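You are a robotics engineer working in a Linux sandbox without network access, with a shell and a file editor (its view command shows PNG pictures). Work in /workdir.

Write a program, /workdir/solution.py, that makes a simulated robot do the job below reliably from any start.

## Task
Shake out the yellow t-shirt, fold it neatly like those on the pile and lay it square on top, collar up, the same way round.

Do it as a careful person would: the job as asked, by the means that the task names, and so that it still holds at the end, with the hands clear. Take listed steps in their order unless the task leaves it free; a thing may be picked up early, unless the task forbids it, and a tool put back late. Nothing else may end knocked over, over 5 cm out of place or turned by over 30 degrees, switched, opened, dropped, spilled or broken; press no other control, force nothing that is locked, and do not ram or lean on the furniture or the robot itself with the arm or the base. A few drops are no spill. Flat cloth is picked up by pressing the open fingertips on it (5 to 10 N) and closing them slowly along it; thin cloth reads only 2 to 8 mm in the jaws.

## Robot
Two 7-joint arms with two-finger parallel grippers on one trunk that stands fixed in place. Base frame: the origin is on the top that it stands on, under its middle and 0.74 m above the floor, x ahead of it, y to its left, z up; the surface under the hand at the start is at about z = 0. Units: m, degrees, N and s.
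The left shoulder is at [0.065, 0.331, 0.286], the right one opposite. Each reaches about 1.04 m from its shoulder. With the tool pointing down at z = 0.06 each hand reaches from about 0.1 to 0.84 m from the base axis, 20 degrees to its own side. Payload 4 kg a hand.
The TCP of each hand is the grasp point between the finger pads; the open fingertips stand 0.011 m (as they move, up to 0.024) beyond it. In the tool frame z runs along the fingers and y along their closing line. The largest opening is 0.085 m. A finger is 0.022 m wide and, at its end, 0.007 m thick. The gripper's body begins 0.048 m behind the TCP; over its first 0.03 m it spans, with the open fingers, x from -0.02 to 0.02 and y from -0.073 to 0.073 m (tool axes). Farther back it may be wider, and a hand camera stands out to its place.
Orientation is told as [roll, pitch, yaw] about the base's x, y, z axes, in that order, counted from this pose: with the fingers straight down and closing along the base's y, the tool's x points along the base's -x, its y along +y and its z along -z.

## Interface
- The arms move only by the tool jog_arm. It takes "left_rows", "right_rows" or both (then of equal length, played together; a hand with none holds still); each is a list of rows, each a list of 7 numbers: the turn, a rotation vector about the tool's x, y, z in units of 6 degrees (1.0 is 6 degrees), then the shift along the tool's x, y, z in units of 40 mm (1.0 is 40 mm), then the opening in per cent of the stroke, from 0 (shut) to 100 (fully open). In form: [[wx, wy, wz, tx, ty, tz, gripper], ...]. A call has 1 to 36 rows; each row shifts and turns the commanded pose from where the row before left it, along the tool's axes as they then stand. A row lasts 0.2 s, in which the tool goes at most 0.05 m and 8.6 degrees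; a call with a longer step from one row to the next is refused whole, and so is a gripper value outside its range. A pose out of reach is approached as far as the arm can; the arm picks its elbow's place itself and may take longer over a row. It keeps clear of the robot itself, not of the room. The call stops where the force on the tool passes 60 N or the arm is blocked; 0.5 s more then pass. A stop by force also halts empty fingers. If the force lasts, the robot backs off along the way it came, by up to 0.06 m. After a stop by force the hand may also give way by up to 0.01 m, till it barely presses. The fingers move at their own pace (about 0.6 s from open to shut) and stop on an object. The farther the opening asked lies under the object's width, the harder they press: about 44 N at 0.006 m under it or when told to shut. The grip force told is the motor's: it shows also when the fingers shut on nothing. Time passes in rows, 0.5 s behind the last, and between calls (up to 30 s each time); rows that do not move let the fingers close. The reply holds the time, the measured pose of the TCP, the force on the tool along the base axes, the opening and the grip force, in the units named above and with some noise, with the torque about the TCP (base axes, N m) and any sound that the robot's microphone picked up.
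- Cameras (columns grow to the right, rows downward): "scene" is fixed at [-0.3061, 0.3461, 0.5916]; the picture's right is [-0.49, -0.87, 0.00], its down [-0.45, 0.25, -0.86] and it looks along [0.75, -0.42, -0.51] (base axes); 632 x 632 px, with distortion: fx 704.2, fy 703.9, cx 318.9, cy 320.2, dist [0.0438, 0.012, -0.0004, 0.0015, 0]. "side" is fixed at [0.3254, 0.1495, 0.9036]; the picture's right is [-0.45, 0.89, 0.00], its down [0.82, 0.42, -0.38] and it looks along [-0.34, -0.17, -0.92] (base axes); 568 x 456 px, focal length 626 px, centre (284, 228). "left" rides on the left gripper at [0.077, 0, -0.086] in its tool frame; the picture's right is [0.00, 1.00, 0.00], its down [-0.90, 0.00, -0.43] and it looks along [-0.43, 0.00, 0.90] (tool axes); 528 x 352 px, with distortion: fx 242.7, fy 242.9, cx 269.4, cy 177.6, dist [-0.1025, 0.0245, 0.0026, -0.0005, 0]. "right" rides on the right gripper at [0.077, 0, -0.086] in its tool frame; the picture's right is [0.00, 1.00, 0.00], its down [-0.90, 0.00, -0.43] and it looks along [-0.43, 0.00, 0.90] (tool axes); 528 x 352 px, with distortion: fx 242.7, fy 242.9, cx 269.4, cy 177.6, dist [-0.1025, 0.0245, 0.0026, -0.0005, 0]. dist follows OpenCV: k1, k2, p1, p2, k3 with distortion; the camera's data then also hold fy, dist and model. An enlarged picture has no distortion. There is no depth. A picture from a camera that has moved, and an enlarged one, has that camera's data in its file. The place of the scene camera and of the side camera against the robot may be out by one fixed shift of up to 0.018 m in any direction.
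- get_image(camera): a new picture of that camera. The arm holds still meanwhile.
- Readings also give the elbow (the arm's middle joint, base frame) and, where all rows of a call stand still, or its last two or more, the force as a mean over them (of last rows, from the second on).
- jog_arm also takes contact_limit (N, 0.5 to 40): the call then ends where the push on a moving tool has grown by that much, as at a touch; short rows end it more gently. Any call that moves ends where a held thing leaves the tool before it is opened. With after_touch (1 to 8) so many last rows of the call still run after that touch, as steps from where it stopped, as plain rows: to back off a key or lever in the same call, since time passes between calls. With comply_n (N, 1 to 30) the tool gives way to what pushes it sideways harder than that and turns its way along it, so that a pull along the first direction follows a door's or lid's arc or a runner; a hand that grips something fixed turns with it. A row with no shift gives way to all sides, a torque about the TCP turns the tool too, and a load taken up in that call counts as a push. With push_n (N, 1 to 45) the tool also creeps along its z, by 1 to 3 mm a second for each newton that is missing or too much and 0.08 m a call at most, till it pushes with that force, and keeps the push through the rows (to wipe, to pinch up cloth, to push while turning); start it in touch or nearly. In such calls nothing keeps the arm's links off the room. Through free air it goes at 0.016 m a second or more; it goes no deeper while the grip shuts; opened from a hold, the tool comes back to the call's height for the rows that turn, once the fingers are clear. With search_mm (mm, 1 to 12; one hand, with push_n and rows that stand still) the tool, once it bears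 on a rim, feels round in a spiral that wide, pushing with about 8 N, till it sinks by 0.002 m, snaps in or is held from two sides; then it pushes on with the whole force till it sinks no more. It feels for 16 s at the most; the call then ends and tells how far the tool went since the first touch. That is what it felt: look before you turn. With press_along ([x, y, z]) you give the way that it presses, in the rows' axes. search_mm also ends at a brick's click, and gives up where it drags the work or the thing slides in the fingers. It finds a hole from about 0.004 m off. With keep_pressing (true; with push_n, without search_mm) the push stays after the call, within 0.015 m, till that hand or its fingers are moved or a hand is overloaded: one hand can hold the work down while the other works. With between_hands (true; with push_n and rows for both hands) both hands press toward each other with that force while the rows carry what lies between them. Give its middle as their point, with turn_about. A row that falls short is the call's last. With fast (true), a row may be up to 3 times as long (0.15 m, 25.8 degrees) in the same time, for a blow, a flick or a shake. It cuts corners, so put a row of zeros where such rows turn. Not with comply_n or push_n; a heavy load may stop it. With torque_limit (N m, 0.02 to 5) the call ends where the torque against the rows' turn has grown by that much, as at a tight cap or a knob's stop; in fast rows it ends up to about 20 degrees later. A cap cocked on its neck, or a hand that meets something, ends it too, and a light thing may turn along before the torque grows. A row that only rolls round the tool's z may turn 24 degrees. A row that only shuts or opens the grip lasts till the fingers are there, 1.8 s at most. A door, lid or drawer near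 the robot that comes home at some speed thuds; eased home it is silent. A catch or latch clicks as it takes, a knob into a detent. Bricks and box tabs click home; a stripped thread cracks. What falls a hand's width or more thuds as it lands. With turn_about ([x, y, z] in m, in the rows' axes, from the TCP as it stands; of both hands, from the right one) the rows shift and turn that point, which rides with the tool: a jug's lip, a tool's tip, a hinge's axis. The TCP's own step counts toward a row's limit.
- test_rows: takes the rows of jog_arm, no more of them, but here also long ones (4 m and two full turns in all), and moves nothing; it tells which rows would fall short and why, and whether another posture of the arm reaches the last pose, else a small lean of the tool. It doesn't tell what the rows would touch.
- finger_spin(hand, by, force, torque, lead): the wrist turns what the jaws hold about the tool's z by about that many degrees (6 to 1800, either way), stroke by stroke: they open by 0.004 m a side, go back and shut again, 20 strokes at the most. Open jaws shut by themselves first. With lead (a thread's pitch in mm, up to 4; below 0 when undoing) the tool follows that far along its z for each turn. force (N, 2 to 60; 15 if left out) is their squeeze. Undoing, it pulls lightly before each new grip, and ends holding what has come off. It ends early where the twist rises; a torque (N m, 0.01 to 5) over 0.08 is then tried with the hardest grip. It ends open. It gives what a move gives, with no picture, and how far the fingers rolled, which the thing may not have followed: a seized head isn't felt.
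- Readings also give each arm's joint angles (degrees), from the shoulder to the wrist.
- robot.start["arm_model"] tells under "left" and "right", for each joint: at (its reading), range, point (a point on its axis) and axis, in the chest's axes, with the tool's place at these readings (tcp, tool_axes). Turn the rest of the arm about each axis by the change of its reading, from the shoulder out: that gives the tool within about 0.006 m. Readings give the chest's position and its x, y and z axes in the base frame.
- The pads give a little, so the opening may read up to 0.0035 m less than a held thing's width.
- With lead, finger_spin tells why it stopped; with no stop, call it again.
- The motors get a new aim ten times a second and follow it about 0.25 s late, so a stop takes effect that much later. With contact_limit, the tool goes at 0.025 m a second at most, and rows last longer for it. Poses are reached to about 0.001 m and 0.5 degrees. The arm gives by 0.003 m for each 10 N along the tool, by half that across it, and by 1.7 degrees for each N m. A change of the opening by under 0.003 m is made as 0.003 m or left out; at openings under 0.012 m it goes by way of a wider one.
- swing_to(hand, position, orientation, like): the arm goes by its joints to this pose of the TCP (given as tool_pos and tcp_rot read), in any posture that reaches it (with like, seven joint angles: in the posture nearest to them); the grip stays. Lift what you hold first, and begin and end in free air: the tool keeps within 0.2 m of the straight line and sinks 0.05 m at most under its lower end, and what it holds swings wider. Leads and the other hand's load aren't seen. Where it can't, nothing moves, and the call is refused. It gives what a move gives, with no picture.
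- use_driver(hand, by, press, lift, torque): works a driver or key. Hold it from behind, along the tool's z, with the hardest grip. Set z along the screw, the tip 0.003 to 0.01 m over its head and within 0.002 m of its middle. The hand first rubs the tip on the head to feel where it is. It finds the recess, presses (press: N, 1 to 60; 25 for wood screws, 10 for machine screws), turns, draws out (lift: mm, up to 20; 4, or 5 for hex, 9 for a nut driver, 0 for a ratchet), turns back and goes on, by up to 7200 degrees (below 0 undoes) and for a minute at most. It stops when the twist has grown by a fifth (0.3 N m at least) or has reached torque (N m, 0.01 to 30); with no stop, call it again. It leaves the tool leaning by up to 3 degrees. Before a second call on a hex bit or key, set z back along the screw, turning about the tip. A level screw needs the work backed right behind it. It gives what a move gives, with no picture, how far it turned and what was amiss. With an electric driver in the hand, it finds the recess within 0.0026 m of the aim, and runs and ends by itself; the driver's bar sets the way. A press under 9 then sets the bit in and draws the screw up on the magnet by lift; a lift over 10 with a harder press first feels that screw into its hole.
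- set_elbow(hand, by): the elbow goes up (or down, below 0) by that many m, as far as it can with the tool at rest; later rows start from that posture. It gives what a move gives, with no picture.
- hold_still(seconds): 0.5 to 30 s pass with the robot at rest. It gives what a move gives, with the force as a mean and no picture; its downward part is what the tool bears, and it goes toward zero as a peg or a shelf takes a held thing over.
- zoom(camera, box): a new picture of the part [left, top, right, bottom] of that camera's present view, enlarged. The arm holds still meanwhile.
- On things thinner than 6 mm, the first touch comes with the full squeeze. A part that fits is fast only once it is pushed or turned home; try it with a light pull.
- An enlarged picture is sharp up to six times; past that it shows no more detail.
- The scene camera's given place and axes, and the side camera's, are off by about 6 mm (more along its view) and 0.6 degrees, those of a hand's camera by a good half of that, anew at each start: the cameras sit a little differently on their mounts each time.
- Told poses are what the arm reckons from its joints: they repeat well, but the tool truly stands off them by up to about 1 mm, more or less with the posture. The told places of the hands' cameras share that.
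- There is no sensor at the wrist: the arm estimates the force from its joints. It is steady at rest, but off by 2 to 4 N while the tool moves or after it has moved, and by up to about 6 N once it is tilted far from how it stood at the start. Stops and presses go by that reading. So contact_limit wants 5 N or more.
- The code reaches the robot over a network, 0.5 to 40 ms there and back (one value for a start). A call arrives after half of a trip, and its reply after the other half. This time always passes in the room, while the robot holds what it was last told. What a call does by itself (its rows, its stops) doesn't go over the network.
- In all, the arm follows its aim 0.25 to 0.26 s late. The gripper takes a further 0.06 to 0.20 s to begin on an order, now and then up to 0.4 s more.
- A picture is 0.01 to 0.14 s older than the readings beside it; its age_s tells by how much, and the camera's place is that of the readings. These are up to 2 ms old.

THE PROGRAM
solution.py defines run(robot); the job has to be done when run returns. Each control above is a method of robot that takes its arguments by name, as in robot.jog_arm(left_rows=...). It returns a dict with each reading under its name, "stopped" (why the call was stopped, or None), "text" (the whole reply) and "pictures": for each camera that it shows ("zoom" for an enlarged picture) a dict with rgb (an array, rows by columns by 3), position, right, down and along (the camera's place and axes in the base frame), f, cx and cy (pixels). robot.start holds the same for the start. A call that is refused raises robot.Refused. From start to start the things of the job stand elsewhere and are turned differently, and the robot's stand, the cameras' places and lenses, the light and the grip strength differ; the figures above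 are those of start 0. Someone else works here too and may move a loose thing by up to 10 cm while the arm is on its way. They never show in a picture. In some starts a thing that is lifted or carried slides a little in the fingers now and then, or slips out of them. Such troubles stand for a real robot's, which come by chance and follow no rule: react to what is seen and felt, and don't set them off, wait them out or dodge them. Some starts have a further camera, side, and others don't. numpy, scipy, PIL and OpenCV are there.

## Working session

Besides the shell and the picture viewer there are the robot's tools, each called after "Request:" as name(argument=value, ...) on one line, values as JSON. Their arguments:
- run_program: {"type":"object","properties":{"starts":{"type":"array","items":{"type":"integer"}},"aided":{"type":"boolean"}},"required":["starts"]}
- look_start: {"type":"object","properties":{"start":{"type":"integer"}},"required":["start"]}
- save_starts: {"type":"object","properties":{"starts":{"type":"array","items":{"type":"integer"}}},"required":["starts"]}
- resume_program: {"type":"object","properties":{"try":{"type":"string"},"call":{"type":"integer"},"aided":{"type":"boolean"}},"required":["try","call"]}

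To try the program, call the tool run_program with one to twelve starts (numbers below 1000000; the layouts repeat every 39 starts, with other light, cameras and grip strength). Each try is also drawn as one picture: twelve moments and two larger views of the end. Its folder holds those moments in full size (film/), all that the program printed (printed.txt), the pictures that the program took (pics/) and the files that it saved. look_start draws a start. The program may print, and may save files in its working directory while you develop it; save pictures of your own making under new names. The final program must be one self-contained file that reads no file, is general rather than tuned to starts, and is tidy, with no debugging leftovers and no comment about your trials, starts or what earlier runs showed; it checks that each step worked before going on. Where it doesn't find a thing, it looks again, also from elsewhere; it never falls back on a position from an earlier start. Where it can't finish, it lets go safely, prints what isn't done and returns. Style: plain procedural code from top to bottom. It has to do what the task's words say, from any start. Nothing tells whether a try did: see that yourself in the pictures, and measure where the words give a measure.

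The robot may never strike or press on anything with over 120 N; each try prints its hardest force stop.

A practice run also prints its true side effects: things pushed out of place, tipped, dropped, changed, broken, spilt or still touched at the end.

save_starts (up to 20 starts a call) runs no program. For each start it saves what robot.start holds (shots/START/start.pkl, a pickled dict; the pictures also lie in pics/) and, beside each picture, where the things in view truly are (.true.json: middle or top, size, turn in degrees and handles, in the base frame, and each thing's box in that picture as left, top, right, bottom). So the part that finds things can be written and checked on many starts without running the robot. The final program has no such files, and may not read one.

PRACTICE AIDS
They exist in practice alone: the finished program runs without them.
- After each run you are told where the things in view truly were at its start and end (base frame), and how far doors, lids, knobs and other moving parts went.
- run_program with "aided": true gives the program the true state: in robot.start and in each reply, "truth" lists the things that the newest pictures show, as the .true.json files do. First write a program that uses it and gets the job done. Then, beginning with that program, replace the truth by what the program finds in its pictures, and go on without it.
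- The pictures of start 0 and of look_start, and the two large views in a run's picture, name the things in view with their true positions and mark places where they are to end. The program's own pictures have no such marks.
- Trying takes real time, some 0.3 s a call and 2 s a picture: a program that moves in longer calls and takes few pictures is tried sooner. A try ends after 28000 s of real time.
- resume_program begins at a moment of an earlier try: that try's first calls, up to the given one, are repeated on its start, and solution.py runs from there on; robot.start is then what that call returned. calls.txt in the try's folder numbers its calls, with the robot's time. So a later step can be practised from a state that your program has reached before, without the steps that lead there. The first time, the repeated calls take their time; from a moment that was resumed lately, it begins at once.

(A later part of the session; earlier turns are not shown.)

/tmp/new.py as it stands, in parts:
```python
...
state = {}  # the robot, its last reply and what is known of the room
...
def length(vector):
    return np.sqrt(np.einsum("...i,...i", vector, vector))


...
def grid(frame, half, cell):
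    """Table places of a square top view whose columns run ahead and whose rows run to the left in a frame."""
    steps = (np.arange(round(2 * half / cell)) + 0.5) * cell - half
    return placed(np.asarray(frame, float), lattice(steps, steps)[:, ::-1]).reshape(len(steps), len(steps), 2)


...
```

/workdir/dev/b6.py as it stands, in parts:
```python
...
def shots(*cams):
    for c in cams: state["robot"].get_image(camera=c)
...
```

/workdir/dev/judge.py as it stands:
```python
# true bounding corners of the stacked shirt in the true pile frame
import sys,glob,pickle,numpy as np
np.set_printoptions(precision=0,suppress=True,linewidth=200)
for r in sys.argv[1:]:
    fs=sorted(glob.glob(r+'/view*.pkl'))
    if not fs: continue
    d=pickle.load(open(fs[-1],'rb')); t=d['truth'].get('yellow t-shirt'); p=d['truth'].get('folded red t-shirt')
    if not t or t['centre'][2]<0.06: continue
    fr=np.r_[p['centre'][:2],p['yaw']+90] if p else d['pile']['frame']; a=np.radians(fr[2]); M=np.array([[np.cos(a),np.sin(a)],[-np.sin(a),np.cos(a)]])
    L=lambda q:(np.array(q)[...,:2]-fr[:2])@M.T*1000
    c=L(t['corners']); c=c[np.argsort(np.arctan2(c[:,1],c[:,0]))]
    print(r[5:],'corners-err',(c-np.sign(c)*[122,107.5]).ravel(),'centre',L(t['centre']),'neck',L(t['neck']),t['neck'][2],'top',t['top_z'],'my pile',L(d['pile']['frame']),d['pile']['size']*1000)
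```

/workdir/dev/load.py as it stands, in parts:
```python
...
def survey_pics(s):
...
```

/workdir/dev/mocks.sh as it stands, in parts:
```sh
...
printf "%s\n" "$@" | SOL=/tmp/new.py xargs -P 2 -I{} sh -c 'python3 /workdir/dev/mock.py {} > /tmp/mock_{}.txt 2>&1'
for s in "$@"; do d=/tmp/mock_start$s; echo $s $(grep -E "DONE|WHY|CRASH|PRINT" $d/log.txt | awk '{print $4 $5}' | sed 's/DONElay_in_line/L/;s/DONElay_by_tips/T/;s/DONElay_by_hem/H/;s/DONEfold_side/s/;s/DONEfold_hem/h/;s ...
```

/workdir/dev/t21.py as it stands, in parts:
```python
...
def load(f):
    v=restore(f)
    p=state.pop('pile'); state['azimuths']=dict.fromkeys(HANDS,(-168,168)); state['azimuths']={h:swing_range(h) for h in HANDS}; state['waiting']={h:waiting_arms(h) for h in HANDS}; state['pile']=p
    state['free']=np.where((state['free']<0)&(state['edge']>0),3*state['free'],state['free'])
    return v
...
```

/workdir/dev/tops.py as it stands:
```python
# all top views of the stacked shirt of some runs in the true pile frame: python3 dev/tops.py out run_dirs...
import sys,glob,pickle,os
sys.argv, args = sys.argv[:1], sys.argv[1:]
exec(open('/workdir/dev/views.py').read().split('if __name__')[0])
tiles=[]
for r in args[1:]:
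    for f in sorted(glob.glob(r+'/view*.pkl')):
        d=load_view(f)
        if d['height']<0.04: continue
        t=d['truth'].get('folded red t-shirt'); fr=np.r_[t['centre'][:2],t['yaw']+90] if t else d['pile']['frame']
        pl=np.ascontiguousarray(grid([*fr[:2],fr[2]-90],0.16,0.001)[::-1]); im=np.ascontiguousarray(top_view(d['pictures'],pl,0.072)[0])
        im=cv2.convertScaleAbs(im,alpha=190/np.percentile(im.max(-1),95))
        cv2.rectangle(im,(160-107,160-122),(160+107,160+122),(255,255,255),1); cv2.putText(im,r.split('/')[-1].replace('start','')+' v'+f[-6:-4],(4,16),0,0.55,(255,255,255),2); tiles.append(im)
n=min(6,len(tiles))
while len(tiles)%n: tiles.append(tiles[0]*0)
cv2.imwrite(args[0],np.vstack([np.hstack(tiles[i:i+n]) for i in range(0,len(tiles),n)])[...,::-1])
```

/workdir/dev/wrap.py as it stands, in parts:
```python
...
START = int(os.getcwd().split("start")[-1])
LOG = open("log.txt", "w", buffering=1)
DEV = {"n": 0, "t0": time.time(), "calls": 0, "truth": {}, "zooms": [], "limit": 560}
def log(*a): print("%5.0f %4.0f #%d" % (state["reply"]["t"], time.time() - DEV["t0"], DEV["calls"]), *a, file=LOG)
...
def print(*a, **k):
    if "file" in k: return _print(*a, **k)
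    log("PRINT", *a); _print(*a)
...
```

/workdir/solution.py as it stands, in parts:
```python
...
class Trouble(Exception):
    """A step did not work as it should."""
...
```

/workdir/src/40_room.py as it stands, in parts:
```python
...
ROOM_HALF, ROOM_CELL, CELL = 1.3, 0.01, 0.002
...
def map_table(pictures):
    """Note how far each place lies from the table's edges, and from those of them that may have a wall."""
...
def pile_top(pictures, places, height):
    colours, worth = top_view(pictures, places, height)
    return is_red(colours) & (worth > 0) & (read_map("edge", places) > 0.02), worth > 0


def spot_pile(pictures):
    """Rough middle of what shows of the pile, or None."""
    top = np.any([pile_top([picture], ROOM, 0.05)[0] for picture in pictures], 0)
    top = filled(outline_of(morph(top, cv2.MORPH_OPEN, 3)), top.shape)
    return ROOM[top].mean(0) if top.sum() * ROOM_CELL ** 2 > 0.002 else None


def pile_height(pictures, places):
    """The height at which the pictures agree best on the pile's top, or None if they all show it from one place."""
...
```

```bash
cd /workdir; cat dev/load.py; ls runs | tail -14; ls runs/031_start124 | head -30; ls runs/031_start124/pics | head; cat runs/031_start124/pics/$(ls runs/031_start124/pics | grep json | sed -n 5p)
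```

```text
import glob,pickle,time,json,sys
sys.path.insert(0,'/workdir/dev'); import kin
for _f in sorted(glob.glob('/workdir/src/*.py')): exec(compile(open(_f).read(),_f,'exec'))
np.set_printoptions(precision=3,suppress=True,linewidth=200)
def survey_pics(s):
    d=pickle.load(open(f'/workdir/shots/{s}/start.pkl','rb')); state.update(model=d['arm_model'],reply=dict(d),opening={'left':100,'right':100})
    pics=[with_open_view(d['pictures'][h],h) for h in HANDS]
    shots=pickle.load(open(f'/workdir/runs/007_start{s}/shots.pkl','rb'))
    for i,(h,r) in enumerate(shots):
        sg=1 if d[h+'_joint angles'][6]>0 else -1; j7=(120*sg,0,-120*sg)[i%3]
        q2,q4,q6,_=posture(0.277,0.426,0.)
        state['reply'][h+'_joint angles']=[40.6,q2,0,q4,0,q6,j7]
        pics.append(with_open_view(r['pictures'][h],h))
    return pics
def upright(im): return np.ascontiguousarray(im.transpose(1,0,2)[::-1,::-1])
029_start4
030_start4
031_start117
031_start120
031_start124
031_start126
031_start129
031_start134
031_start135
031_start136
031_start140
031_start144
031_start147
031_start153
calls.txt
film
film.png
log.txt
pics
printed.txt
solution.py
view01.pkl
view02.pkl
view03.pkl
view04.pkl
view05.pkl
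view06.pkl
view07.pkl
view08.pkl
view09.pkl
view10.pkl
view11.pkl
view12.pkl
view13.pkl
000_left.json
000_left.png
000_right.json
000_right.png
000_scene.json
000_scene.png
000_side.json
000_side.png
001_left.json
001_left.png
{"position": [0.3351, 0.2063, 0.3555], "right": [0.0014, 1.0, 0.001], "down": [0.9024, -0.0017, 0.431], "along": [0.431, 0.0003, -0.9024], "f": 242.7, "cx": 269.4, "cy": 177.6, "fy": 242.9, "dist": [-0.1025, 0.0245, 0.0026, -0.0005, 0], "model": "radial", "age_s": 0.048}
```

```bash
cd /workdir; ls -d runs/007_start*; cat > dev/t22.py <<'E'
exec(open('/workdir/dev/load.py').read())
import os
for d in sorted(glob.glob('/workdir/runs/007_start*')):
    s=int(d.split('start')[-1])
    if not os.path.exists(d+'/shots.pkl'): continue
    pics=survey_pics(s); state.pop('pile',None)
    map_table(pics); m=spot_pile(pics)
    if m is None: print(s,'no pile'); continue
    places=grid([*m,0],0.25,2*CELL)
    showing=[p for p in pics if pile_top([p],places,0.05)[0].mean()>0.06]
    hs,al=np.arange(0.01,0.2,0.003),[]
    if len(showing)<2: print(s,len(showing)); continue
    for h in hs:
        red,seen=np.sum([pile_top([p],places,h) for p in showing],0)
        a,b=np.sum(red*(red-1)),2*np.sum(red*(seen-red)); al.append(a/(a+b+200))
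    print(s,len(showing),'%.2f'%length(np.ptp([p['position'][:2] for p in showing],axis=0)),'%.3f %.2f %.2f'%(hs[np.argmax(al)],max(al),min(al)),pile_height(pics,places))
E
python3 dev/t22.py
```

```text
runs/007_start0
runs/007_start11
runs/007_start12
runs/007_start16
runs/007_start18
runs/007_start23
runs/007_start27
runs/007_start28
runs/007_start3
runs/007_start30
runs/007_start5
runs/007_start9
0 4 0.24 0.046 0.95 0.45 0.04600000000000001
11 4 0.24 0.046 0.92 0.46 0.04600000000000001
12 4 0.26 0.052 0.94 0.41 0.05200000000000001
16 3 0.17 0.067 0.89 0.60 0.06700000000000002
18 4 0.61 0.049 0.94 0.26 0.049000000000000016
23 0
27 2 0.45 0.025 0.88 0.00 0.025000000000000005
28 2 0.13 0.094 0.88 0.62 0.09400000000000001
3 2 0.13 0.010 0.72 0.51 0.01
30 2 0.45 0.043 0.75 0.07 0.04300000000000001
5 4 0.46 0.046 0.94 0.35 0.04600000000000001
9 0
```

```bash
cd /workdir; cat > dev/force.py <<'E'
_check_stack = check_stack
def check_stack():
    _check_stack()
    if START in (175, 164) and not DEV.get("forced"):
        DEV["forced"] = True; raise Trouble("forced redo")
E
cat src/*.py dev/wrap.py dev/force.py | sed 's/"limit": 560/"limit": 700/' > solution.py; python3 -c "import ast;ast.parse(open('solution.py').read())"; cp -r src old/src_032; ls STOP 2>/dev/null
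```

```text
(no output)
```

Request:
run_program(starts=[175,158,164,166,167,161,186,183,159,165,156,179], aided=true)

```text
start 175: the program ran to its end; ended at 701 s after 247 calls; force stops 0; side effects: none; picture: runs/032_start175/film.png
truly, at the start (base frame, m): yellow t-shirt middle [0.366, 0.17, 0.03], its own corners (two of the hem, then the upper outer ends) [[0.286, 0.179, 0.002], [0.358, 0.139, 0.005], [0.366, 0.083, 0.001], [0.298, 0.25, 0.001]], the middle of its top edge [0.467, 0.159, 0.009], 18% lying open; folded red t-shirt middle [0.297, -0.27, 0.052], turned -90.0 degrees; folded cream t-shirt middle [0.308, -0.271, 0.031], turned -89.0 degrees; folded green t-shirt middle [0.3, -0.268, 0.01], turned -91.0 degrees
truly, at the end (base frame, m): yellow t-shirt middle [0.299, 0.081, 0.004], its own corners (two of the hem, then the upper outer ends) [[0.251, 0.39, 0.008], [0.566, 0.234, 0.005], [0.447, -0.151, 0.003], [0.07, 0.035, 0.001]], the middle of its top edge [0.203, -0.114, 0.002], 94% lying open; folded red t-shirt middle [0.297, -0.27, 0.052], turned -90.0 degrees
not done: forced redo
CRASH SystemError('too long')

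start 158: the program ran to its end; ended at 529 s after 196 calls; force stops 0; side effects: none; picture: runs/032_start158/film.png
truly, at the start (base frame, m): yellow t-shirt middle [0.389, 0.078, 0.03], its own corners (two of the hem, then the upper outer ends) [[0.317, 0.113, 0.002], [0.373, 0.052, 0.005], [0.361, -0.004, 0.001], [0.352, 0.176, 0.001]], the middle of its top edge [0.482, 0.034, 0.009], 18% lying open; folded red t-shirt middle [0.297, -0.37, 0.052], turned -90.0 degrees; folded cream t-shirt middle [0.308, -0.371, 0.031], turned -89.0 degrees; folded green t-shirt middle [0.299, -0.368, 0.01], turned -91.0 degrees
truly, at the end (base frame, m): yellow t-shirt middle [0.287, -0.373, 0.075], its own corners (two of the hem, then the upper outer ends) [[0.382, -0.334, 0.064], [0.376, -0.426, 0.069], [0.338, -0.4, 0.072], [0.338, -0.327, 0.071]], the middle of its top edge [0.42, -0.346, 0.056], 29% lying open; folded red t-shirt middle [0.296, -0.37, 0.052], turned -90.0 degrees; folded cream t-shirt middle [0.308, -0.371, 0.031], turned -89.0 degrees
The yellow shirt lies folded on the pile.

start 164: the program ran to its end; ended at 701 s after 247 calls; force stops 0; side effects: wash tee is still touched; picture: runs/032_start164/film.png
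truly, at the start (base frame, m): yellow t-shirt middle [0.394, 0.146, 0.03], its own corners (two of the hem, then the upper outer ends) [[0.322, 0.181, 0.002], [0.378, 0.12, 0.005], [0.366, 0.064, 0.001], [0.358, 0.244, 0.001]], the middle of its top edge [0.487, 0.102, 0.009], 18% lying open; folded red t-shirt middle [0.297, -0.32, 0.052], turned -90.0 degrees; folded cream t-shirt middle [0.308, -0.321, 0.031], turned -89.0 degrees; folded green t-shirt middle [0.3, -0.318, 0.01], turned -91.0 degrees
truly, at the end (base frame, m): yellow t-shirt middle [0.336, 0.288, 0.373], its own corners (two of the hem, then the upper outer ends) [[0.316, 0.122, 0.138], [0.326, 0.463, 0.134], [0.347, 0.557, 0.485], [0.352, 0.005, 0.496]], the middle of its top edge [0.302, 0.281, 0.413], 15% lying open
not done: the shirt does not lie square on the pile
trying again: the shirt has been moved
trying again: the shirt has been moved
CRASH SystemError('too long')

start 166: the program ran to its end; ended at 443 s after 157 calls; force stops 0; side effects: none; picture: runs/032_start166/film.png
truly, at the start (base frame, m): yellow t-shirt middle [0.314, 0.099, 0.03], its own corners (two of the hem, then the upper outer ends) [[0.236, 0.117, 0.002], [0.304, 0.07, 0.005], [0.306, 0.013, 0.001], [0.256, 0.186, 0.001]], the middle of its top edge [0.414, 0.078, 0.009], 18% lying open; folded red t-shirt middle [0.297, -0.37, 0.052], turned -90.0 degrees; folded cream t-shirt middle [0.308, -0.371, 0.031], turned -89.0 degrees; folded green t-shirt middle [0.299, -0.368, 0.01], turned -91.0 degrees
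truly, at the end (base frame, m): yellow t-shirt middle [0.268, -0.372, 0.073], its own corners (two of the hem, then the upper outer ends) [[0.35, -0.297, 0.067], [0.319, -0.434, 0.068], [0.33, -0.442, 0.065], [0.322, -0.372, 0.07]], the middle of its top edge [0.416, -0.363, 0.064], 31% lying open; folded red t-shirt middle [0.297, -0.37, 0.052], turned -90.0 degrees; folded cream t-shirt middle [0.308, -0.371, 0.031], turned -89.0 degrees
The yellow shirt lies folded on the pile.

start 167: the program ran to its end; ended at 703 s after 224 calls; force stops 0; side effects: none; picture: runs/032_start167/film.png
truly, at the start (base frame, m): yellow t-shirt middle [0.401, 0.138, 0.03], its own corners (two of the hem, then the upper outer ends) [[0.321, 0.133, 0.002], [0.399, 0.108, 0.005], [0.416, 0.053, 0.001], [0.32, 0.205, 0.001]], the middle of its top edge [0.503, 0.146, 0.009], 18% lying open; folded red t-shirt middle [0.347, -0.32, 0.052], turned -90.0 degrees; folded cream t-shirt middle [0.358, -0.321, 0.031], turned -89.0 degrees; folded green t-shirt middle [0.35, -0.318, 0.01], turned -91.0 degrees
truly, at the end (base frame, m): yellow t-shirt middle [0.307, 0.061, 0.004], its own corners (two of the hem, then the upper outer ends) [[0.304, 0.369, 0.013], [0.589, 0.182, 0.011], [0.394, -0.174, 0.004], [0.086, 0.03, 0.003]], the middle of its top edge [0.185, -0.119, 0.002], 93% lying open
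trying again: the cloth is not in the fingers
CRASH SystemError('too long')

start 161: the program ran to its end; ended at 420 s after 154 calls; force stops 0; side effects: none; picture: runs/032_start161/film.png
truly, at the start (base frame, m): yellow t-shirt middle [0.368, -0.081, 0.03], its own corners (two of the hem, then the upper outer ends) [[0.309, -0.136, 0.002], [0.386, -0.106, 0.005], [0.434, -0.138, 0.001], [0.263, -0.08, 0.001]], the middle of its top edge [0.442, -0.011, 0.009], 18% lying open; folded red t-shirt middle [0.613, -0.405, 0.052], turned -45.0 degrees; folded cream t-shirt middle [0.622, -0.397, 0.031], turned -44.0 degrees; folded green t-shirt middle [0.613, -0.401, 0.01], turned -46.0 degrees
truly, at the end (base frame, m): yellow t-shirt middle [0.607, -0.416, 0.076], its own corners (two of the hem, then the upper outer ends) [[0.623, -0.314, 0.066], [0.708, -0.413, 0.071], [0.699, -0.455, 0.084], [0.594, -0.41, 0.076]], the middle of its top edge [0.69, -0.3, 0.05], 30% lying open; folded red t-shirt middle [0.613, -0.405, 0.052], turned -45.0 degrees; folded cream t-shirt middle [0.622, -0.397, 0.031], turned -44.0 degrees
The yellow shirt lies folded on the pile.

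start 186: the program ran to its end; ended at 427 s after 148 calls; force stops 0; side effects: none; picture: runs/032_start186/film.png
truly, at the start (base frame, m): yellow t-shirt middle [0.362, 0.081, 0.03], its own corners (two of the hem, then the upper outer ends) [[0.316, 0.015, 0.002], [0.385, 0.06, 0.005], [0.438, 0.039, 0.001], [0.259, 0.06, 0.001]], the middle of its top edge [0.42, 0.165, 0.009], 17% lying open
truly, at the end (base frame, m): yellow t-shirt middle [0.826, 0.034, 0.075], its own corners (two of the hem, then the upper outer ends) [[0.78, 0.115, 0.068], [0.912, 0.089, 0.067], [0.909, 0.08, 0.074], [0.771, 0.102, 0.069]], the middle of its top edge [0.828, 0.177, 0.049], 30% lying open; folded red t-shirt middle [0.82, 0.047, 0.052], turned 0.0 degrees
The yellow shirt lies folded on the pile.

start 183: the program ran to its end; ended at 704 s after 243 calls; force stops 0; side effects: none; picture: runs/032_start183/film.png
truly, at the start (base frame, m): yellow t-shirt middle [0.263, -0.068, 0.03], its own corners (two of the hem, then the upper outer ends) [[0.251, 0.011, 0.002], [0.232, -0.069, 0.005], [0.18, -0.091, 0.001], [0.323, 0.019, 0.001]], the middle of its top edge [0.28, -0.168, 0.009], 17% lying open
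truly, at the end (base frame, m): yellow t-shirt middle [0.253, 0.037, 0.012], its own corners (two of the hem, then the upper outer ends) [[0.39, -0.063, 0.009], [0.205, -0.268, 0.016], [0.41, 0.008, 0.005], [0.204, 0.279, 0.024]], the middle of its top edge [0.228, 0.222, 0.027], 42% lying open
a stroke is left out: the arms have no room for the next step
not done: the collar does not show in the middle on top
CRASH SystemError('too long')

start 159: the program ran to its end; ended at 703 s after 255 calls; force stops 0; side effects: none; picture: runs/032_start159/film.png
truly, at the start (base frame, m): yellow t-shirt middle [0.251, 0.087, 0.03], its own corners (two of the hem, then the upper outer ends) [[0.194, 0.145, 0.002], [0.226, 0.068, 0.005], [0.196, 0.02, 0.001], [0.249, 0.192, 0.001]], the middle of its top edge [0.323, 0.015, 0.009], 17% lying open
truly, at the end (base frame, m): yellow t-shirt middle [0.223, 0.157, 0.011], its own corners (two of the hem, then the upper outer ends) [[0.237, 0.219, 0.006], [0.272, 0.372, 0.003], [0.271, 0.375, 0.016], [0.222, -0.122, 0.014]], the middle of its top edge [0.248, 0.12, 0.029], 39% lying open; folded red t-shirt middle [-0.123, -0.189, 0.052], turned -135.0 degrees; folded cream t-shirt middle [-0.115, -0.197, 0.031], turned -134.0 degrees; folded green t-shirt middle [-0.119, -0.189, 0.01], turned -136.0 degrees
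trying again: the left hand did not get to its place
not done: the shirt could not be folded and stacked
CRASH SystemError('too long')

start 165: the program ran to its end; ended at 701 s after 251 calls; force stops 0; side effects: none; picture: runs/032_start165/film.png
truly, at the start (base frame, m): yellow t-shirt middle [0.263, -0.144, 0.03], its own corners (two of the hem, then the upper outer ends) [[0.23, -0.071, 0.002], [0.234, -0.154, 0.005], [0.19, -0.189, 0.001], [0.297, -0.045, 0.001]], the middle of its top edge [0.307, -0.236, 0.009], 18% lying open
truly, at the end (base frame, m): yellow t-shirt middle [-0.193, -0.403, 0.073], its own corners (two of the hem, then the upper outer ends) [[-0.125, -0.325, 0.055], [-0.183, -0.382, 0.064], [-0.2, -0.459, 0.063], [-0.138, -0.457, 0.079]], the middle of its top edge [-0.1, -0.513, 0.064], 27% lying open; folded red t-shirt middle [-0.158, -0.436, 0.052], turned -135.0 degrees; folded cream t-shirt middle [-0.15, -0.445, 0.031], turned -134.0 degrees
trying again: the arms have no room for the next step
not done: the shirt does not lie square on the pile
CRASH SystemError('too long')

start 156: the program ran to its end; ended at 700 s after 220 calls; force stops 0; side effects: none; picture: runs/032_start156/film.png
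truly, at the start (base frame, m): yellow t-shirt middle [0.197, 0.039, 0.03], its own corners (two of the hem, then the upper outer ends) [[0.125, 0.004, 0.002], [0.208, 0.01, 0.005], [0.244, -0.034, 0.001], [0.097, 0.071, 0.001]], the middle of its top edge [0.288, 0.085, 0.009], 18% lying open; folded red t-shirt middle [0.472, -0.264, 0.052], turned -45.0 degrees; folded cream t-shirt middle [0.48, -0.256, 0.031], turned -44.0 degrees; folded green t-shirt middle [0.472, -0.26, 0.01], turned -46.0 degrees
truly, at the end (base frame, m): yellow t-shirt middle [0.308, -0.062, 0.006], its own corners (two of the hem, then the upper outer ends) [[0.022, -0.092, 0.002], [0.198, 0.194, 0.01], [0.538, 0.104, 0.007], [0.272, -0.358, 0.006]], the middle of its top edge [0.325, -0.079, 0.002], 74% lying open
CRASH SystemError('too long')

start 179: the program ran to its end; ended at 486 s after 187 calls; force stops 0; side effects: none; picture: runs/032_start179/film.png
truly, at the start (base frame, m): yellow t-shirt middle [0.501, 0.077, 0.03], its own corners (two of the hem, then the upper outer ends) [[0.51, -0.003, 0.002], [0.532, 0.077, 0.005], [0.585, 0.097, 0.001], [0.438, -0.007, 0.001]], the middle of its top edge [0.488, 0.178, 0.009], 18% lying open
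truly, at the end (base frame, m): yellow t-shirt middle [0.936, 0.027, 0.072], its own corners (two of the hem, then the upper outer ends) [[0.875, 0.122, 0.07], [1.053, 0.07, 0.006], [0.961, 0.106, 0.074], [0.9, 0.049, 0.073]], the middle of its top edge [0.936, 0.169, 0.063], 32% lying open
trying again: the fingers did not get hold of the cloth
trying again: the fingers did not get hold of the cloth
The yellow shirt lies folded on the pile.
```

```bash
cd /workdir; python3 dev/judge.py runs/032_start* 2>&1 | tail -14; for d in runs/032_start*; do echo ${d#*start} $(grep -E "DONE|PRINT" $d/log.txt | awk '{print $4 $5 "@" $1}' | sed 's/DONElay_in_line/L/;s/DONElay_by_tips/T/;s/DONElay_by_hem/H/;s/DONEfold_side/s/;s/DONEfold_hem/h/;s/DONEstack/K/;s/PRINTThe/./;s/PRINTtrying/?/;s/PRINTnot/X/' | tr '\n' ' '); done; python3 dev/tops.py v/a.png runs/032_start*
```

```text
032_start158 corners-err [ 10.   3.   5.  17. -12.  -1.   4. -18.] centre [-9. -3.] neck [124.  24.] 0.056 top 0.102 my pile [  6. -10.] [230. 206.]
032_start161 corners-err [  7.   1.   7.  13.  -6.  -4.   7. -11.] centre [-12.  -4.] neck [129.  20.] 0.05 top 0.103 my pile [ 3. -7.] [229. 206.]
032_start165 corners-err [-26.  18. -28.  36. -52.  -2. -31. -32.] centre [-48.  -1.] neck [ 95. -13.] 0.064 top 0.106 my pile [4. 2.] [231. 208.]
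032_start166 corners-err [-16.  -4.  -2.  24. -16. -10. -19. -14.] centre [-29.  -2.] neck [119.   7.] 0.064 top 0.095 my pile [-1.  1.] [232. 212.]
032_start179 corners-err [-13.   4. -16.   2. -17. -13.   3. -15.] centre [-19. -16.] neck [123. -16.] 0.063 top 0.102 my pile [ 0. -3.] [240. 208.]
032_start186 corners-err [  2.  14. -10. -10.   9. -22.   6. -11.] centre [-13.  -6.] neck [130.  -8.] 0.049 top 0.106 my pile [ 4. -2.] [230. 206.]
156 L@134 L@190 L@228 T@284 T@343 T@397 T@445 T@505 T@569 T@654
158 L@111 L@152 T@203 T@257 T@299 T@354 H@402 s@430 s@458 h@487 K@522 .@529
159 L@126 L@170 T@218 T@263 T@312 T@373 H@427 s@455 s@479 h@505 ?@570 L@602 X@607 L@646 L@678
161 L@117 L@153 T@205 T@259 H@312 s@341 s@359 h@379 K@416 .@420
164 L@119 L@154 T@206 T@252 H@294 s@322 s@346 h@372 K@416 X@419 L@453 L@518 T@572 T@622 ?@641 ?@656
165 L@145 L@176 T@230 T@278 T@351 H@397 T@452 H@496 s@521 s@545 h@568 ?@594 K@693 X@700
166 L@110 L@143 T@200 T@246 T@298 H@337 s@359 s@383 h@404 K@436 .@443
167 L@114 L@163 T@215 T@270 T@339 T@394 H@435 ?@483 L@501 L@547 T@594 T@656
175 L@122 L@160 T@204 T@262 H@320 s@350 s@376 h@398 K@429 X@440 L@484 L@525 T@572 T@639 H@687
179 L@139 L@176 T@219 T@284 H@321 s@347 ?@372 ?@392 s@416 h@438 K@483 .@486
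183 L@128 L@157 T@206 T@266 T@321 H@373 s@401 s@435 h@459 PRINTa@520 K@536 X@538 L@595 L@628 T@682
186 L@122 L@162 T@213 T@258 H@294 s@318 s@344 h@378 K@423 .@427
```

View /workdir/v/a.png

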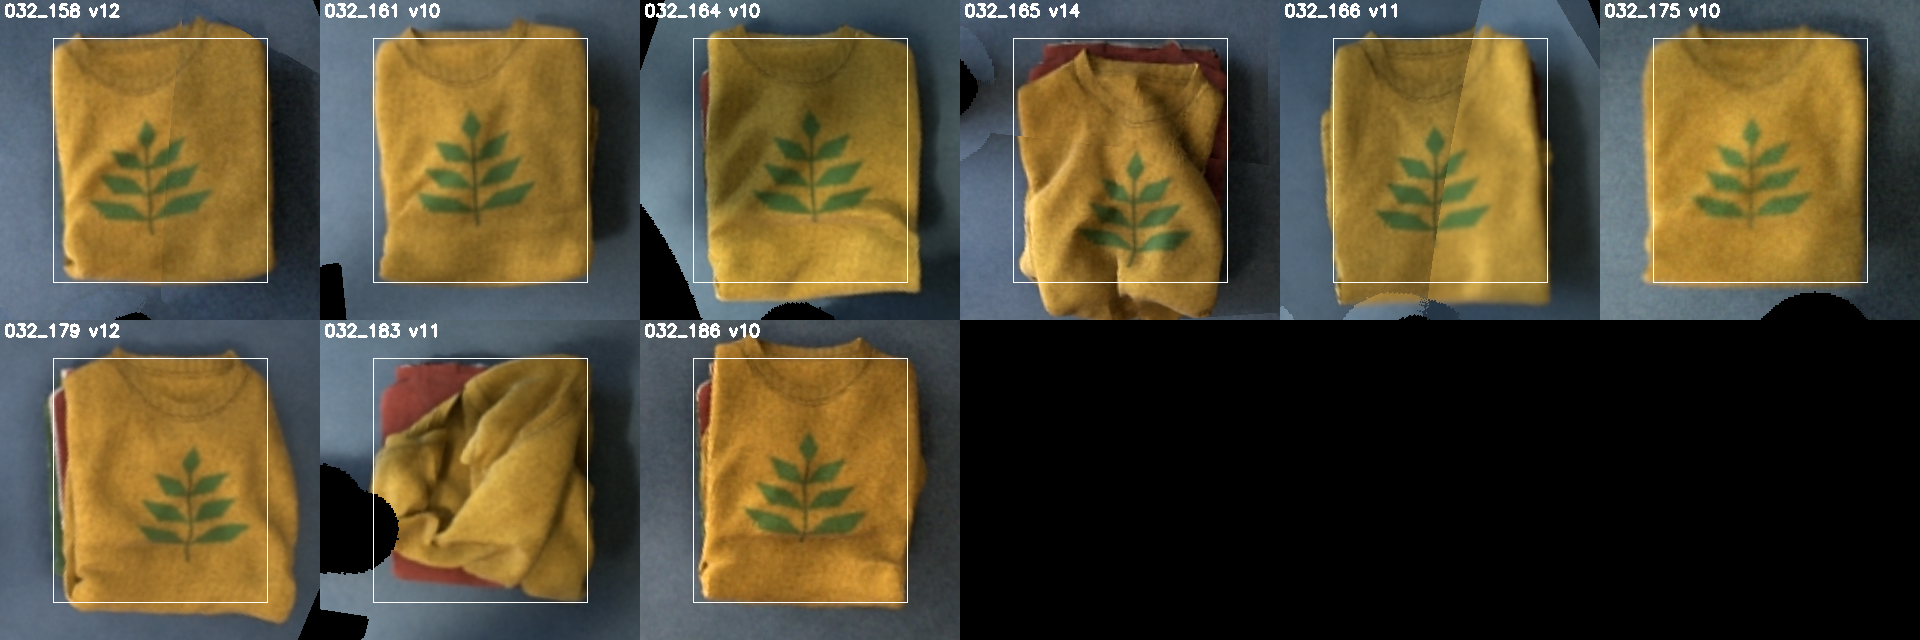

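```bash
cd /workdir; for d in runs/03[12]_start* runs/02[3-9]_start*; do if grep -q "DONE stack" $d/log.txt; then echo "${d#runs/} $(grep -E " sides " $d/log.txt | awk '{$1=$2=$3=$4="";print}' | tr -s ' ' | uniq | head -3 | tr '\n' '|' | cut -c1-200)"; fi; done | head -50
```

```text
031_start124  [ 0.211 -0.107 0.459 0.11 ] size [0.248 0.217]| [-0.121 -0.112 0.134 0.108] size [0.255 0.221]|
031_start134  [ 0.215 -0.1 0.447 0.103] size [0.231 0.202]| [-0.127 -0.098 0.115 0.109] size [0.242 0.206]|
031_start135  [ 0.212 -0.106 0.458 0.104] size [0.246 0.209]| [-0.124 -0.12 0.118 0.104] size [0.242 0.224]|
031_start140  [ 0.212 -0.099 0.455 0.102] size [0.243 0.201]| [-0.135 -0.116 0.113 0.099] size [0.248 0.215]|
031_start153  [ 0.214 -0.108 0.453 0.104] size [0.24 0.212]| [-0.126 -0.103 0.119 0.115] size [0.245 0.218]|
032_start158  [ 0.214 -0.099 0.447 0.099] size [0.233 0.198]| [-0.124 -0.102 0.116 0.106] size [0.24 0.208]|
032_start161  [ 0.21 -0.098 0.454 0.099] size [0.244 0.197]| [-0.126 -0.107 0.12 0.103] size [0.246 0.209]|
032_start164  [ 0.208 -0.105 0.457 0.104] size [0.249 0.209]| [-0.144 -0.118 0.112 0.09 ] size [0.256 0.208]|
032_start165  [ 0.214 -0.111 0.455 0.109] size [0.241 0.22 ]| [-0.455 -0.109 -0.214 0.111] size [0.241 0.22 ]| [ 0.215 -0.105 0.449 0.106] size [0.235 0.211]|
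032_start166  [ 0.214 -0.108 0.453 0.106] size [0.238 0.214]| [-0.137 -0.11 0.121 0.104] size [0.258 0.214]|
032_start175  [ 0.212 -0.106 0.45 0.106] size [0.238 0.212]| [-0.122 -0.104 0.128 0.11 ] size [0.25 0.214]|
032_start179  [ 0.212 -0.104 0.448 0.105] size [0.236 0.209]| [-0.13 -0.125 0.12 0.099] size [0.25 0.224]|
032_start183  [ 0.211 -0.109 0.455 0.109] size [0.244 0.218]| [-0.455 -0.109 -0.211 0.109] size [0.244 0.218]| [-0.106 -0.108 0.11 0.088] size [0.216 0.196]|
032_start186  [ 0.211 -0.097 0.459 0.1 ] size [0.248 0.197]| [-0.127 -0.115 0.129 0.098] size [0.256 0.213]|
023_start108  [ 0.212 -0.103 0.45 0.104] size [0.238 0.208]| [-0.132 -0.117 0.118 0.095] size [0.25 0.212]|
023_start82  [ 0.215 -0.104 0.445 0.104] size [0.23 0.208]| [-0.125 -0.11 0.119 0.106] size [0.244 0.216]|
023_start85  [ 0.217 -0.1 0.443 0.1 ] size [0.226 0.2 ]| [-0.131 -0.114 0.112 0.098] size [0.243 0.212]|
023_start91  [ 0.215 -0.106 0.446 0.108] size [0.231 0.214]| [-0.116 -0.109 0.12 0.113] size [0.236 0.222]|
023_start94  [ 0.215 -0.102 0.449 0.102] size [0.234 0.204]| [-0.12 -0.107 0.126 0.098] size [0.246 0.205]|
023_start95  [ 0.216 -0.101 0.443 0.1 ] size [0.228 0.201]| [-0.124 -0.106 0.111 0.094] size [0.235 0.199]|
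023_start96  [ 0.213 -0.107 0.456 0.103] size [0.243 0.21 ]| [-0.136 -0.118 0.112 0.102] size [0.248 0.22 ]|
```

```bash
cd /workdir; sed -n '/DONE lay_by_hem/,/not done/p' runs/032_start164/log.txt | cut -c1-260
```

```text
  294 1630 #95 DONE lay_by_hem
  304 1643 #99 swing right
  306 1647 #102 VIEW 6 lay_by_hem 3 area 0.169 ([[0.574, -0.068], [0.246, -0.126], [0.111, 0.203], [0.483, 0.328]], [0.335, 0.359, 0.002], 0.91, 0.028)
  306 1647 #102 print None
  306 1647 #102 fit [[0, -1], [1, 1]] [  0.409  -0.102 101.223] 0.013
  306 1647 #102 reach [0.23  0.206]
  306 1648 #102 plan fold_over [0.01 0.   0.   0.   0.   0.   0.   0.   0.  ]
  314 1657 #104 swing left
  317 1688 #106 closed l[  0.142   0.2     0.005 101.224] F[-5.1, 0.9, 11.7] w3.2/28 e0.01 r[  0.256  -0.109   0.002 -78.815] F[-2.4, -1.2, 10.4] w4.1/28 e0.00
  317 1688 #106 pinched l[  0.142   0.2     0.005 101.224] F[-5.1, 0.9, 11.7] w3.2/28 e0.01 r[  0.256  -0.109   0.002 -78.815] F[-2.4, -1.2, 10.4] w4.1/28 e0.00
  319 1761 #107 release l[  0.329   0.237   0.012 101.   ] F[-0.7, -0.5, -0.1] w3.2/28 e0.01 r[  0.357  -0.09    0.011 -78.801] F[-1.5, 1.4, 1.8] w3.5/28 e0.02
  322 1804 #108 DONE fold_side
  331 1820 #112 swing left
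  331 1821 #113 VIEW 7 fold_side 2 area 0.128 ([[0.575, -0.07], [0.367, -0.106], [0.345, 0.254], [0.482, 0.328]], [0.333, 0.357, 0.002], 0.72, 0.035)
  331 1821 #113 fit [[0, -1], [1, 1]] [  0.439  -0.094 100.163] 0.043
  331 1821 #113 fit [[0.0, -1.0], [1.0, 0.099]] [  0.41   -0.102 101.903] 0.015
  331 1822 #113 plan fold_over [0.01 0.   0.   0.   0.   0.   0.   0.   0.  ]
  338 1829 #115 swing left
  341 1865 #117 closed l[  0.51    0.32    0.004 101.8  ] F[1.8, 1.0, 7.8] w4.1/28 e0.01 r[  0.54   -0.052   0.002 -78.3  ] F[2.6, 1.1, 2.7] w2.9/27 e0.02
  341 1865 #117 pinched l[  0.51    0.32    0.004 101.8  ] F[1.8, 1.0, 7.8] w4.1/28 e0.01 r[  0.54   -0.052   0.002 -78.3  ] F[2.6, 1.1, 2.7] w2.9/27 e0.02
  343 1899 #118 release l[  0.363   0.288   0.011 101.8  ] F[-1.1, 0.2, 1.1] w4.1/28 e0.01 r[  0.469  -0.067   0.012 -77.9  ] F[-0.1, 1.1, 1.1] w2.9/28 e0.02
  346 1926 #119 DONE fold_side
  351 1935 #121 swing left
  351 1935 #122 VIEW 8 fold_side 1 area 0.097 ([[0.454, -0.092], [0.367, -0.106], [0.333, 0.247], [0.323, 0.28]], [0.334, 0.357, 0.002], 0.55, 0.037)
  351 1935 #122 fit [[0.0, -1.0], [1.0, 0.099]] [  0.377  -0.121 101.503] 0.042
  351 1935 #122 fit [[0.0, -0.099], [1.0, 0.099]] [  0.406  -0.115 101.363] 0.010
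  351 1936 #122 plan fold_over [0.01 0.   0.   0.   0.   0.   0.   0.   0.  ]
  360 1950 #125 swing left
  362 1952 #126 swing right
  365 1983 #128 closed l[  0.481  -0.073   0.005 191.299] F[1.2, -0.7, 4.1] w3.5/11 e0.01 r[ 0.324 -0.102  0.003 11.349] F[-0.6, -4.3, 10.2] w3.2/28 e0.01
  365 1983 #128 pinched l[  0.481  -0.073   0.005 191.299] F[1.2, -0.7, 4.1] w3.5/11 e0.01 r[ 0.324 -0.102  0.003 11.349] F[-0.6, -4.3, 10.2] w3.2/28 e0.01
  369 2039 #129 release l[  0.405   0.295   0.02  191.326] F[-1.0, -0.3, 0.9] w3.5/11 e0.01 r[ 0.248  0.261  0.018 11.455] F[1.1, 0.7, 0.7] w2.9/28 e0.03
  372 2065 #130 DONE fold_hem
  376 2070 #132 VIEW 9 fold_hem 1 area 0.053 ([[0.37, 0.317], [0.277, 0.301], [0.33, 0.254], [0.323, 0.289]], [0.34, 0.364, 0.002], 0.3, 0.047)
  376 2070 #132 fit [[0.0, -0.099], [1.0, 0.099]] [ 0.318  0.019 83.223] 0.126
  376 2070 #132 fit [[0.215, -0.099], [1.0, 0.099]] [ 0.381 -0.091 96.283] 0.020
  381 2076 #134 swing left
  382 2077 #135 swing right
  382 2078 #136 mark 0.020
  382 2078 #136 mark 0.006
  382 2078 #136 pile {'frame': array([ 0.306, -0.322,  0.   ]), 'size': array([0.23 , 0.208]), 'height': np.float64(0.056500292431535266)} {'centre': [0.297, -0.32, 0.052], 'yaw': -90.0}
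  382 2078 #136 sides [ 0.208 -0.105  0.457  0.104] size [0.249 0.209]
  382 2079 #136 plan carry_plan [0.02 0.   0.01 0.   0.   0.   0.   0.01 0.01 0.03 0.05 0.06 0.07]
  382 2080 #136 plan carry_plan [0.02 0.   0.01 0.   0.   0.   0.   0.01 0.01 0.03 0.05 0.06 0.07]
  396 2135 #140 closed l[  0.435   0.171   0.006 186.425] F[-1.0, -0.2, 11.6] w8.4/27 e0.03 r[   0.276    0.158    0.006 -173.598] F[-0.2, -2.5, 10.6] w9.3/27 e0.02
  396 2135 #140 pinched l[  0.435   0.171   0.006 186.425] F[-1.0, -0.2, 11.6] w8.4/27 e0.03 r[   0.276    0.158    0.006 -173.598] F[-0.2, -2.5, 10.6] w9.3/27 e0.02
  406 2279 #143 swing left
  408 2311 #144 swing right
  413 2394 #145 release l[  0.216  -0.24    0.083 270.094] F[-1.3, -2.0, 0.6] w7.5/26 e0.01 r[  0.219  -0.406   0.081 -89.886] F[1.8, 0.9, 0.9] w8.1/27 e0.00
  416 2434 #146 DONE stack
  419 2439 #148 VIEW 10 stack 1 area 0.054 ([[0.328, -0.263], [0.328, -0.38], [0.335, -0.32], [0.357, -0.33]], [0.426, -0.313, 0.047], 0.31, 0.109)
  419 2439 #148 sides [-0.144 -0.118  0.112  0.09 ] size [0.256 0.208]
  419 2439 #148 print [ 0.283 -0.331]
  419 2439 #148 PRINT not done: the shirt does not lie square on the pile
```

```bash
cd /workdir; cat dev/judge.py; grep TRUTH runs/032_start166/log.txt | cut -c1-1200; python3 - <<'E'
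import pickle
d=pickle.load(open('/workdir/runs/032_start166/view11.pkl','rb'))
for k,v in d['truth'].items(): print(k,v)
d=pickle.load(open('/workdir/runs/032_start164/view10.pkl','rb'))
for k,v in d['truth'].items(): print(k,v)
E
```

```text
# true bounding corners of the stacked shirt in the true pile frame
import sys,glob,pickle,numpy as np
np.set_printoptions(precision=0,suppress=True,linewidth=200)
for r in sys.argv[1:]:
    fs=sorted(glob.glob(r+'/view*.pkl'))
    if not fs: continue
    d=pickle.load(open(fs[-1],'rb')); t=d['truth'].get('yellow t-shirt'); p=d['truth'].get('folded red t-shirt')
    if not t or t['centre'][2]<0.06: continue
    fr=np.r_[p['centre'][:2],p['yaw']+90] if p else d['pile']['frame']; a=np.radians(fr[2]); M=np.array([[np.cos(a),np.sin(a)],[-np.sin(a),np.cos(a)]])
    L=lambda q:(np.array(q)[...,:2]-fr[:2])@M.T*1000
    c=L(t['corners']); c=c[np.argsort(np.arctan2(c[:,1],c[:,0]))]
    print(r[5:],'corners-err',(c-np.sign(c)*[122,107.5]).ravel(),'centre',L(t['centre']),'neck',L(t['neck']),t['neck'][2],'top',t['top_z'],'my pile',L(d['pile']['frame']),d['pile']['size']*1000)
  443 2643 #157 TRUTH {'name': 'yellow t-shirt', 'centre': [0.268, -0.372, 0.073], 'corners': [[0.159, -0.482, 0.08], [0.417, -0.453, 0.072], [0.403, -0.272, 0.074], [0.156, -0.276, 0.084]], 'top_z': 0.095, 'own_corners': [[0.35, -0.297, 0.067], [0.319, -0.434, 0.068], [0.33, -0.442, 0.065], [0.322, -0.372, 0.07]], 'lies_open': 0.31, 'neck': [0.416, -0.363, 0.064]}
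yellow t-shirt {'name': 'yellow t-shirt', 'centre': [0.268, -0.372, 0.073], 'corners': [[0.159, -0.482, 0.08], [0.417, -0.453, 0.072], [0.403, -0.272, 0.074], [0.156, -0.276, 0.084]], 'top_z': 0.095, 'own_corners': [[0.35, -0.297, 0.067], [0.319, -0.434, 0.068], [0.33, -0.442, 0.065], [0.322, -0.372, 0.07]], 'lies_open': 0.31, 'neck': [0.416, -0.363, 0.064]}
folded red t-shirt {'name': 'folded red t-shirt', 'centre': [0.297, -0.37, 0.052], 'size': [0.215, 0.244, 0.021], 'yaw': -90.0, 'tilt': 0, 'foot_top_z': [0.041, 0.062]}
folded cream t-shirt {'name': 'folded cream t-shirt', 'centre': [0.308, -0.371, 0.031], 'size': [0.215, 0.244, 0.021], 'yaw': -89.0, 'tilt': 0, 'foot_top_z': [0.019, 0.043]}
folded green t-shirt {'name': 'folded green t-shirt', 'centre': [0.299, -0.368, 0.01], 'size': [0.215, 0.244, 0.021], 'yaw': -91.0, 'tilt': 0, 'foot_top_z': [-0.002, 0.022]}
yellow t-shirt {'name': 'yellow t-shirt', 'centre': [0.28, -0.329, 0.076], 'corners': [[0.178, -0.428, 0.095], [0.415, -0.432, 0.05], [0.423, -0.226, 0.06], [0.167, -0.234, 0.085]], 'top_z': 0.109, 'own_corners': [[0.328, -0.263, 0.071], [0.328, -0.38, 0.071], [0.335, -0.32, 0.063], [0.357, -0.33, 0.078]], 'lies_open': 0.31, 'neck': [0.426, -0.313, 0.047]}
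folded red t-shirt {'name': 'folded red t-shirt', 'centre': [0.297, -0.32, 0.052], 'size': [0.215, 0.244, 0.021], 'yaw': -90.0, 'tilt': 0, 'foot_top_z': [0.041, 0.062]}
folded cream t-shirt {'name': 'folded cream t-shirt', 'centre': [0.308, -0.321, 0.031], 'size': [0.215, 0.244, 0.021], 'yaw': -89.0, 'tilt': 0, 'foot_top_z': [0.019, 0.043]}
folded green t-shirt {'name': 'folded green t-shirt', 'centre': [0.3, -0.318, 0.01], 'size': [0.215, 0.244, 0.021], 'yaw': -91.0, 'tilt': 0, 'foot_top_z': [-0.002, 0.022]}
```

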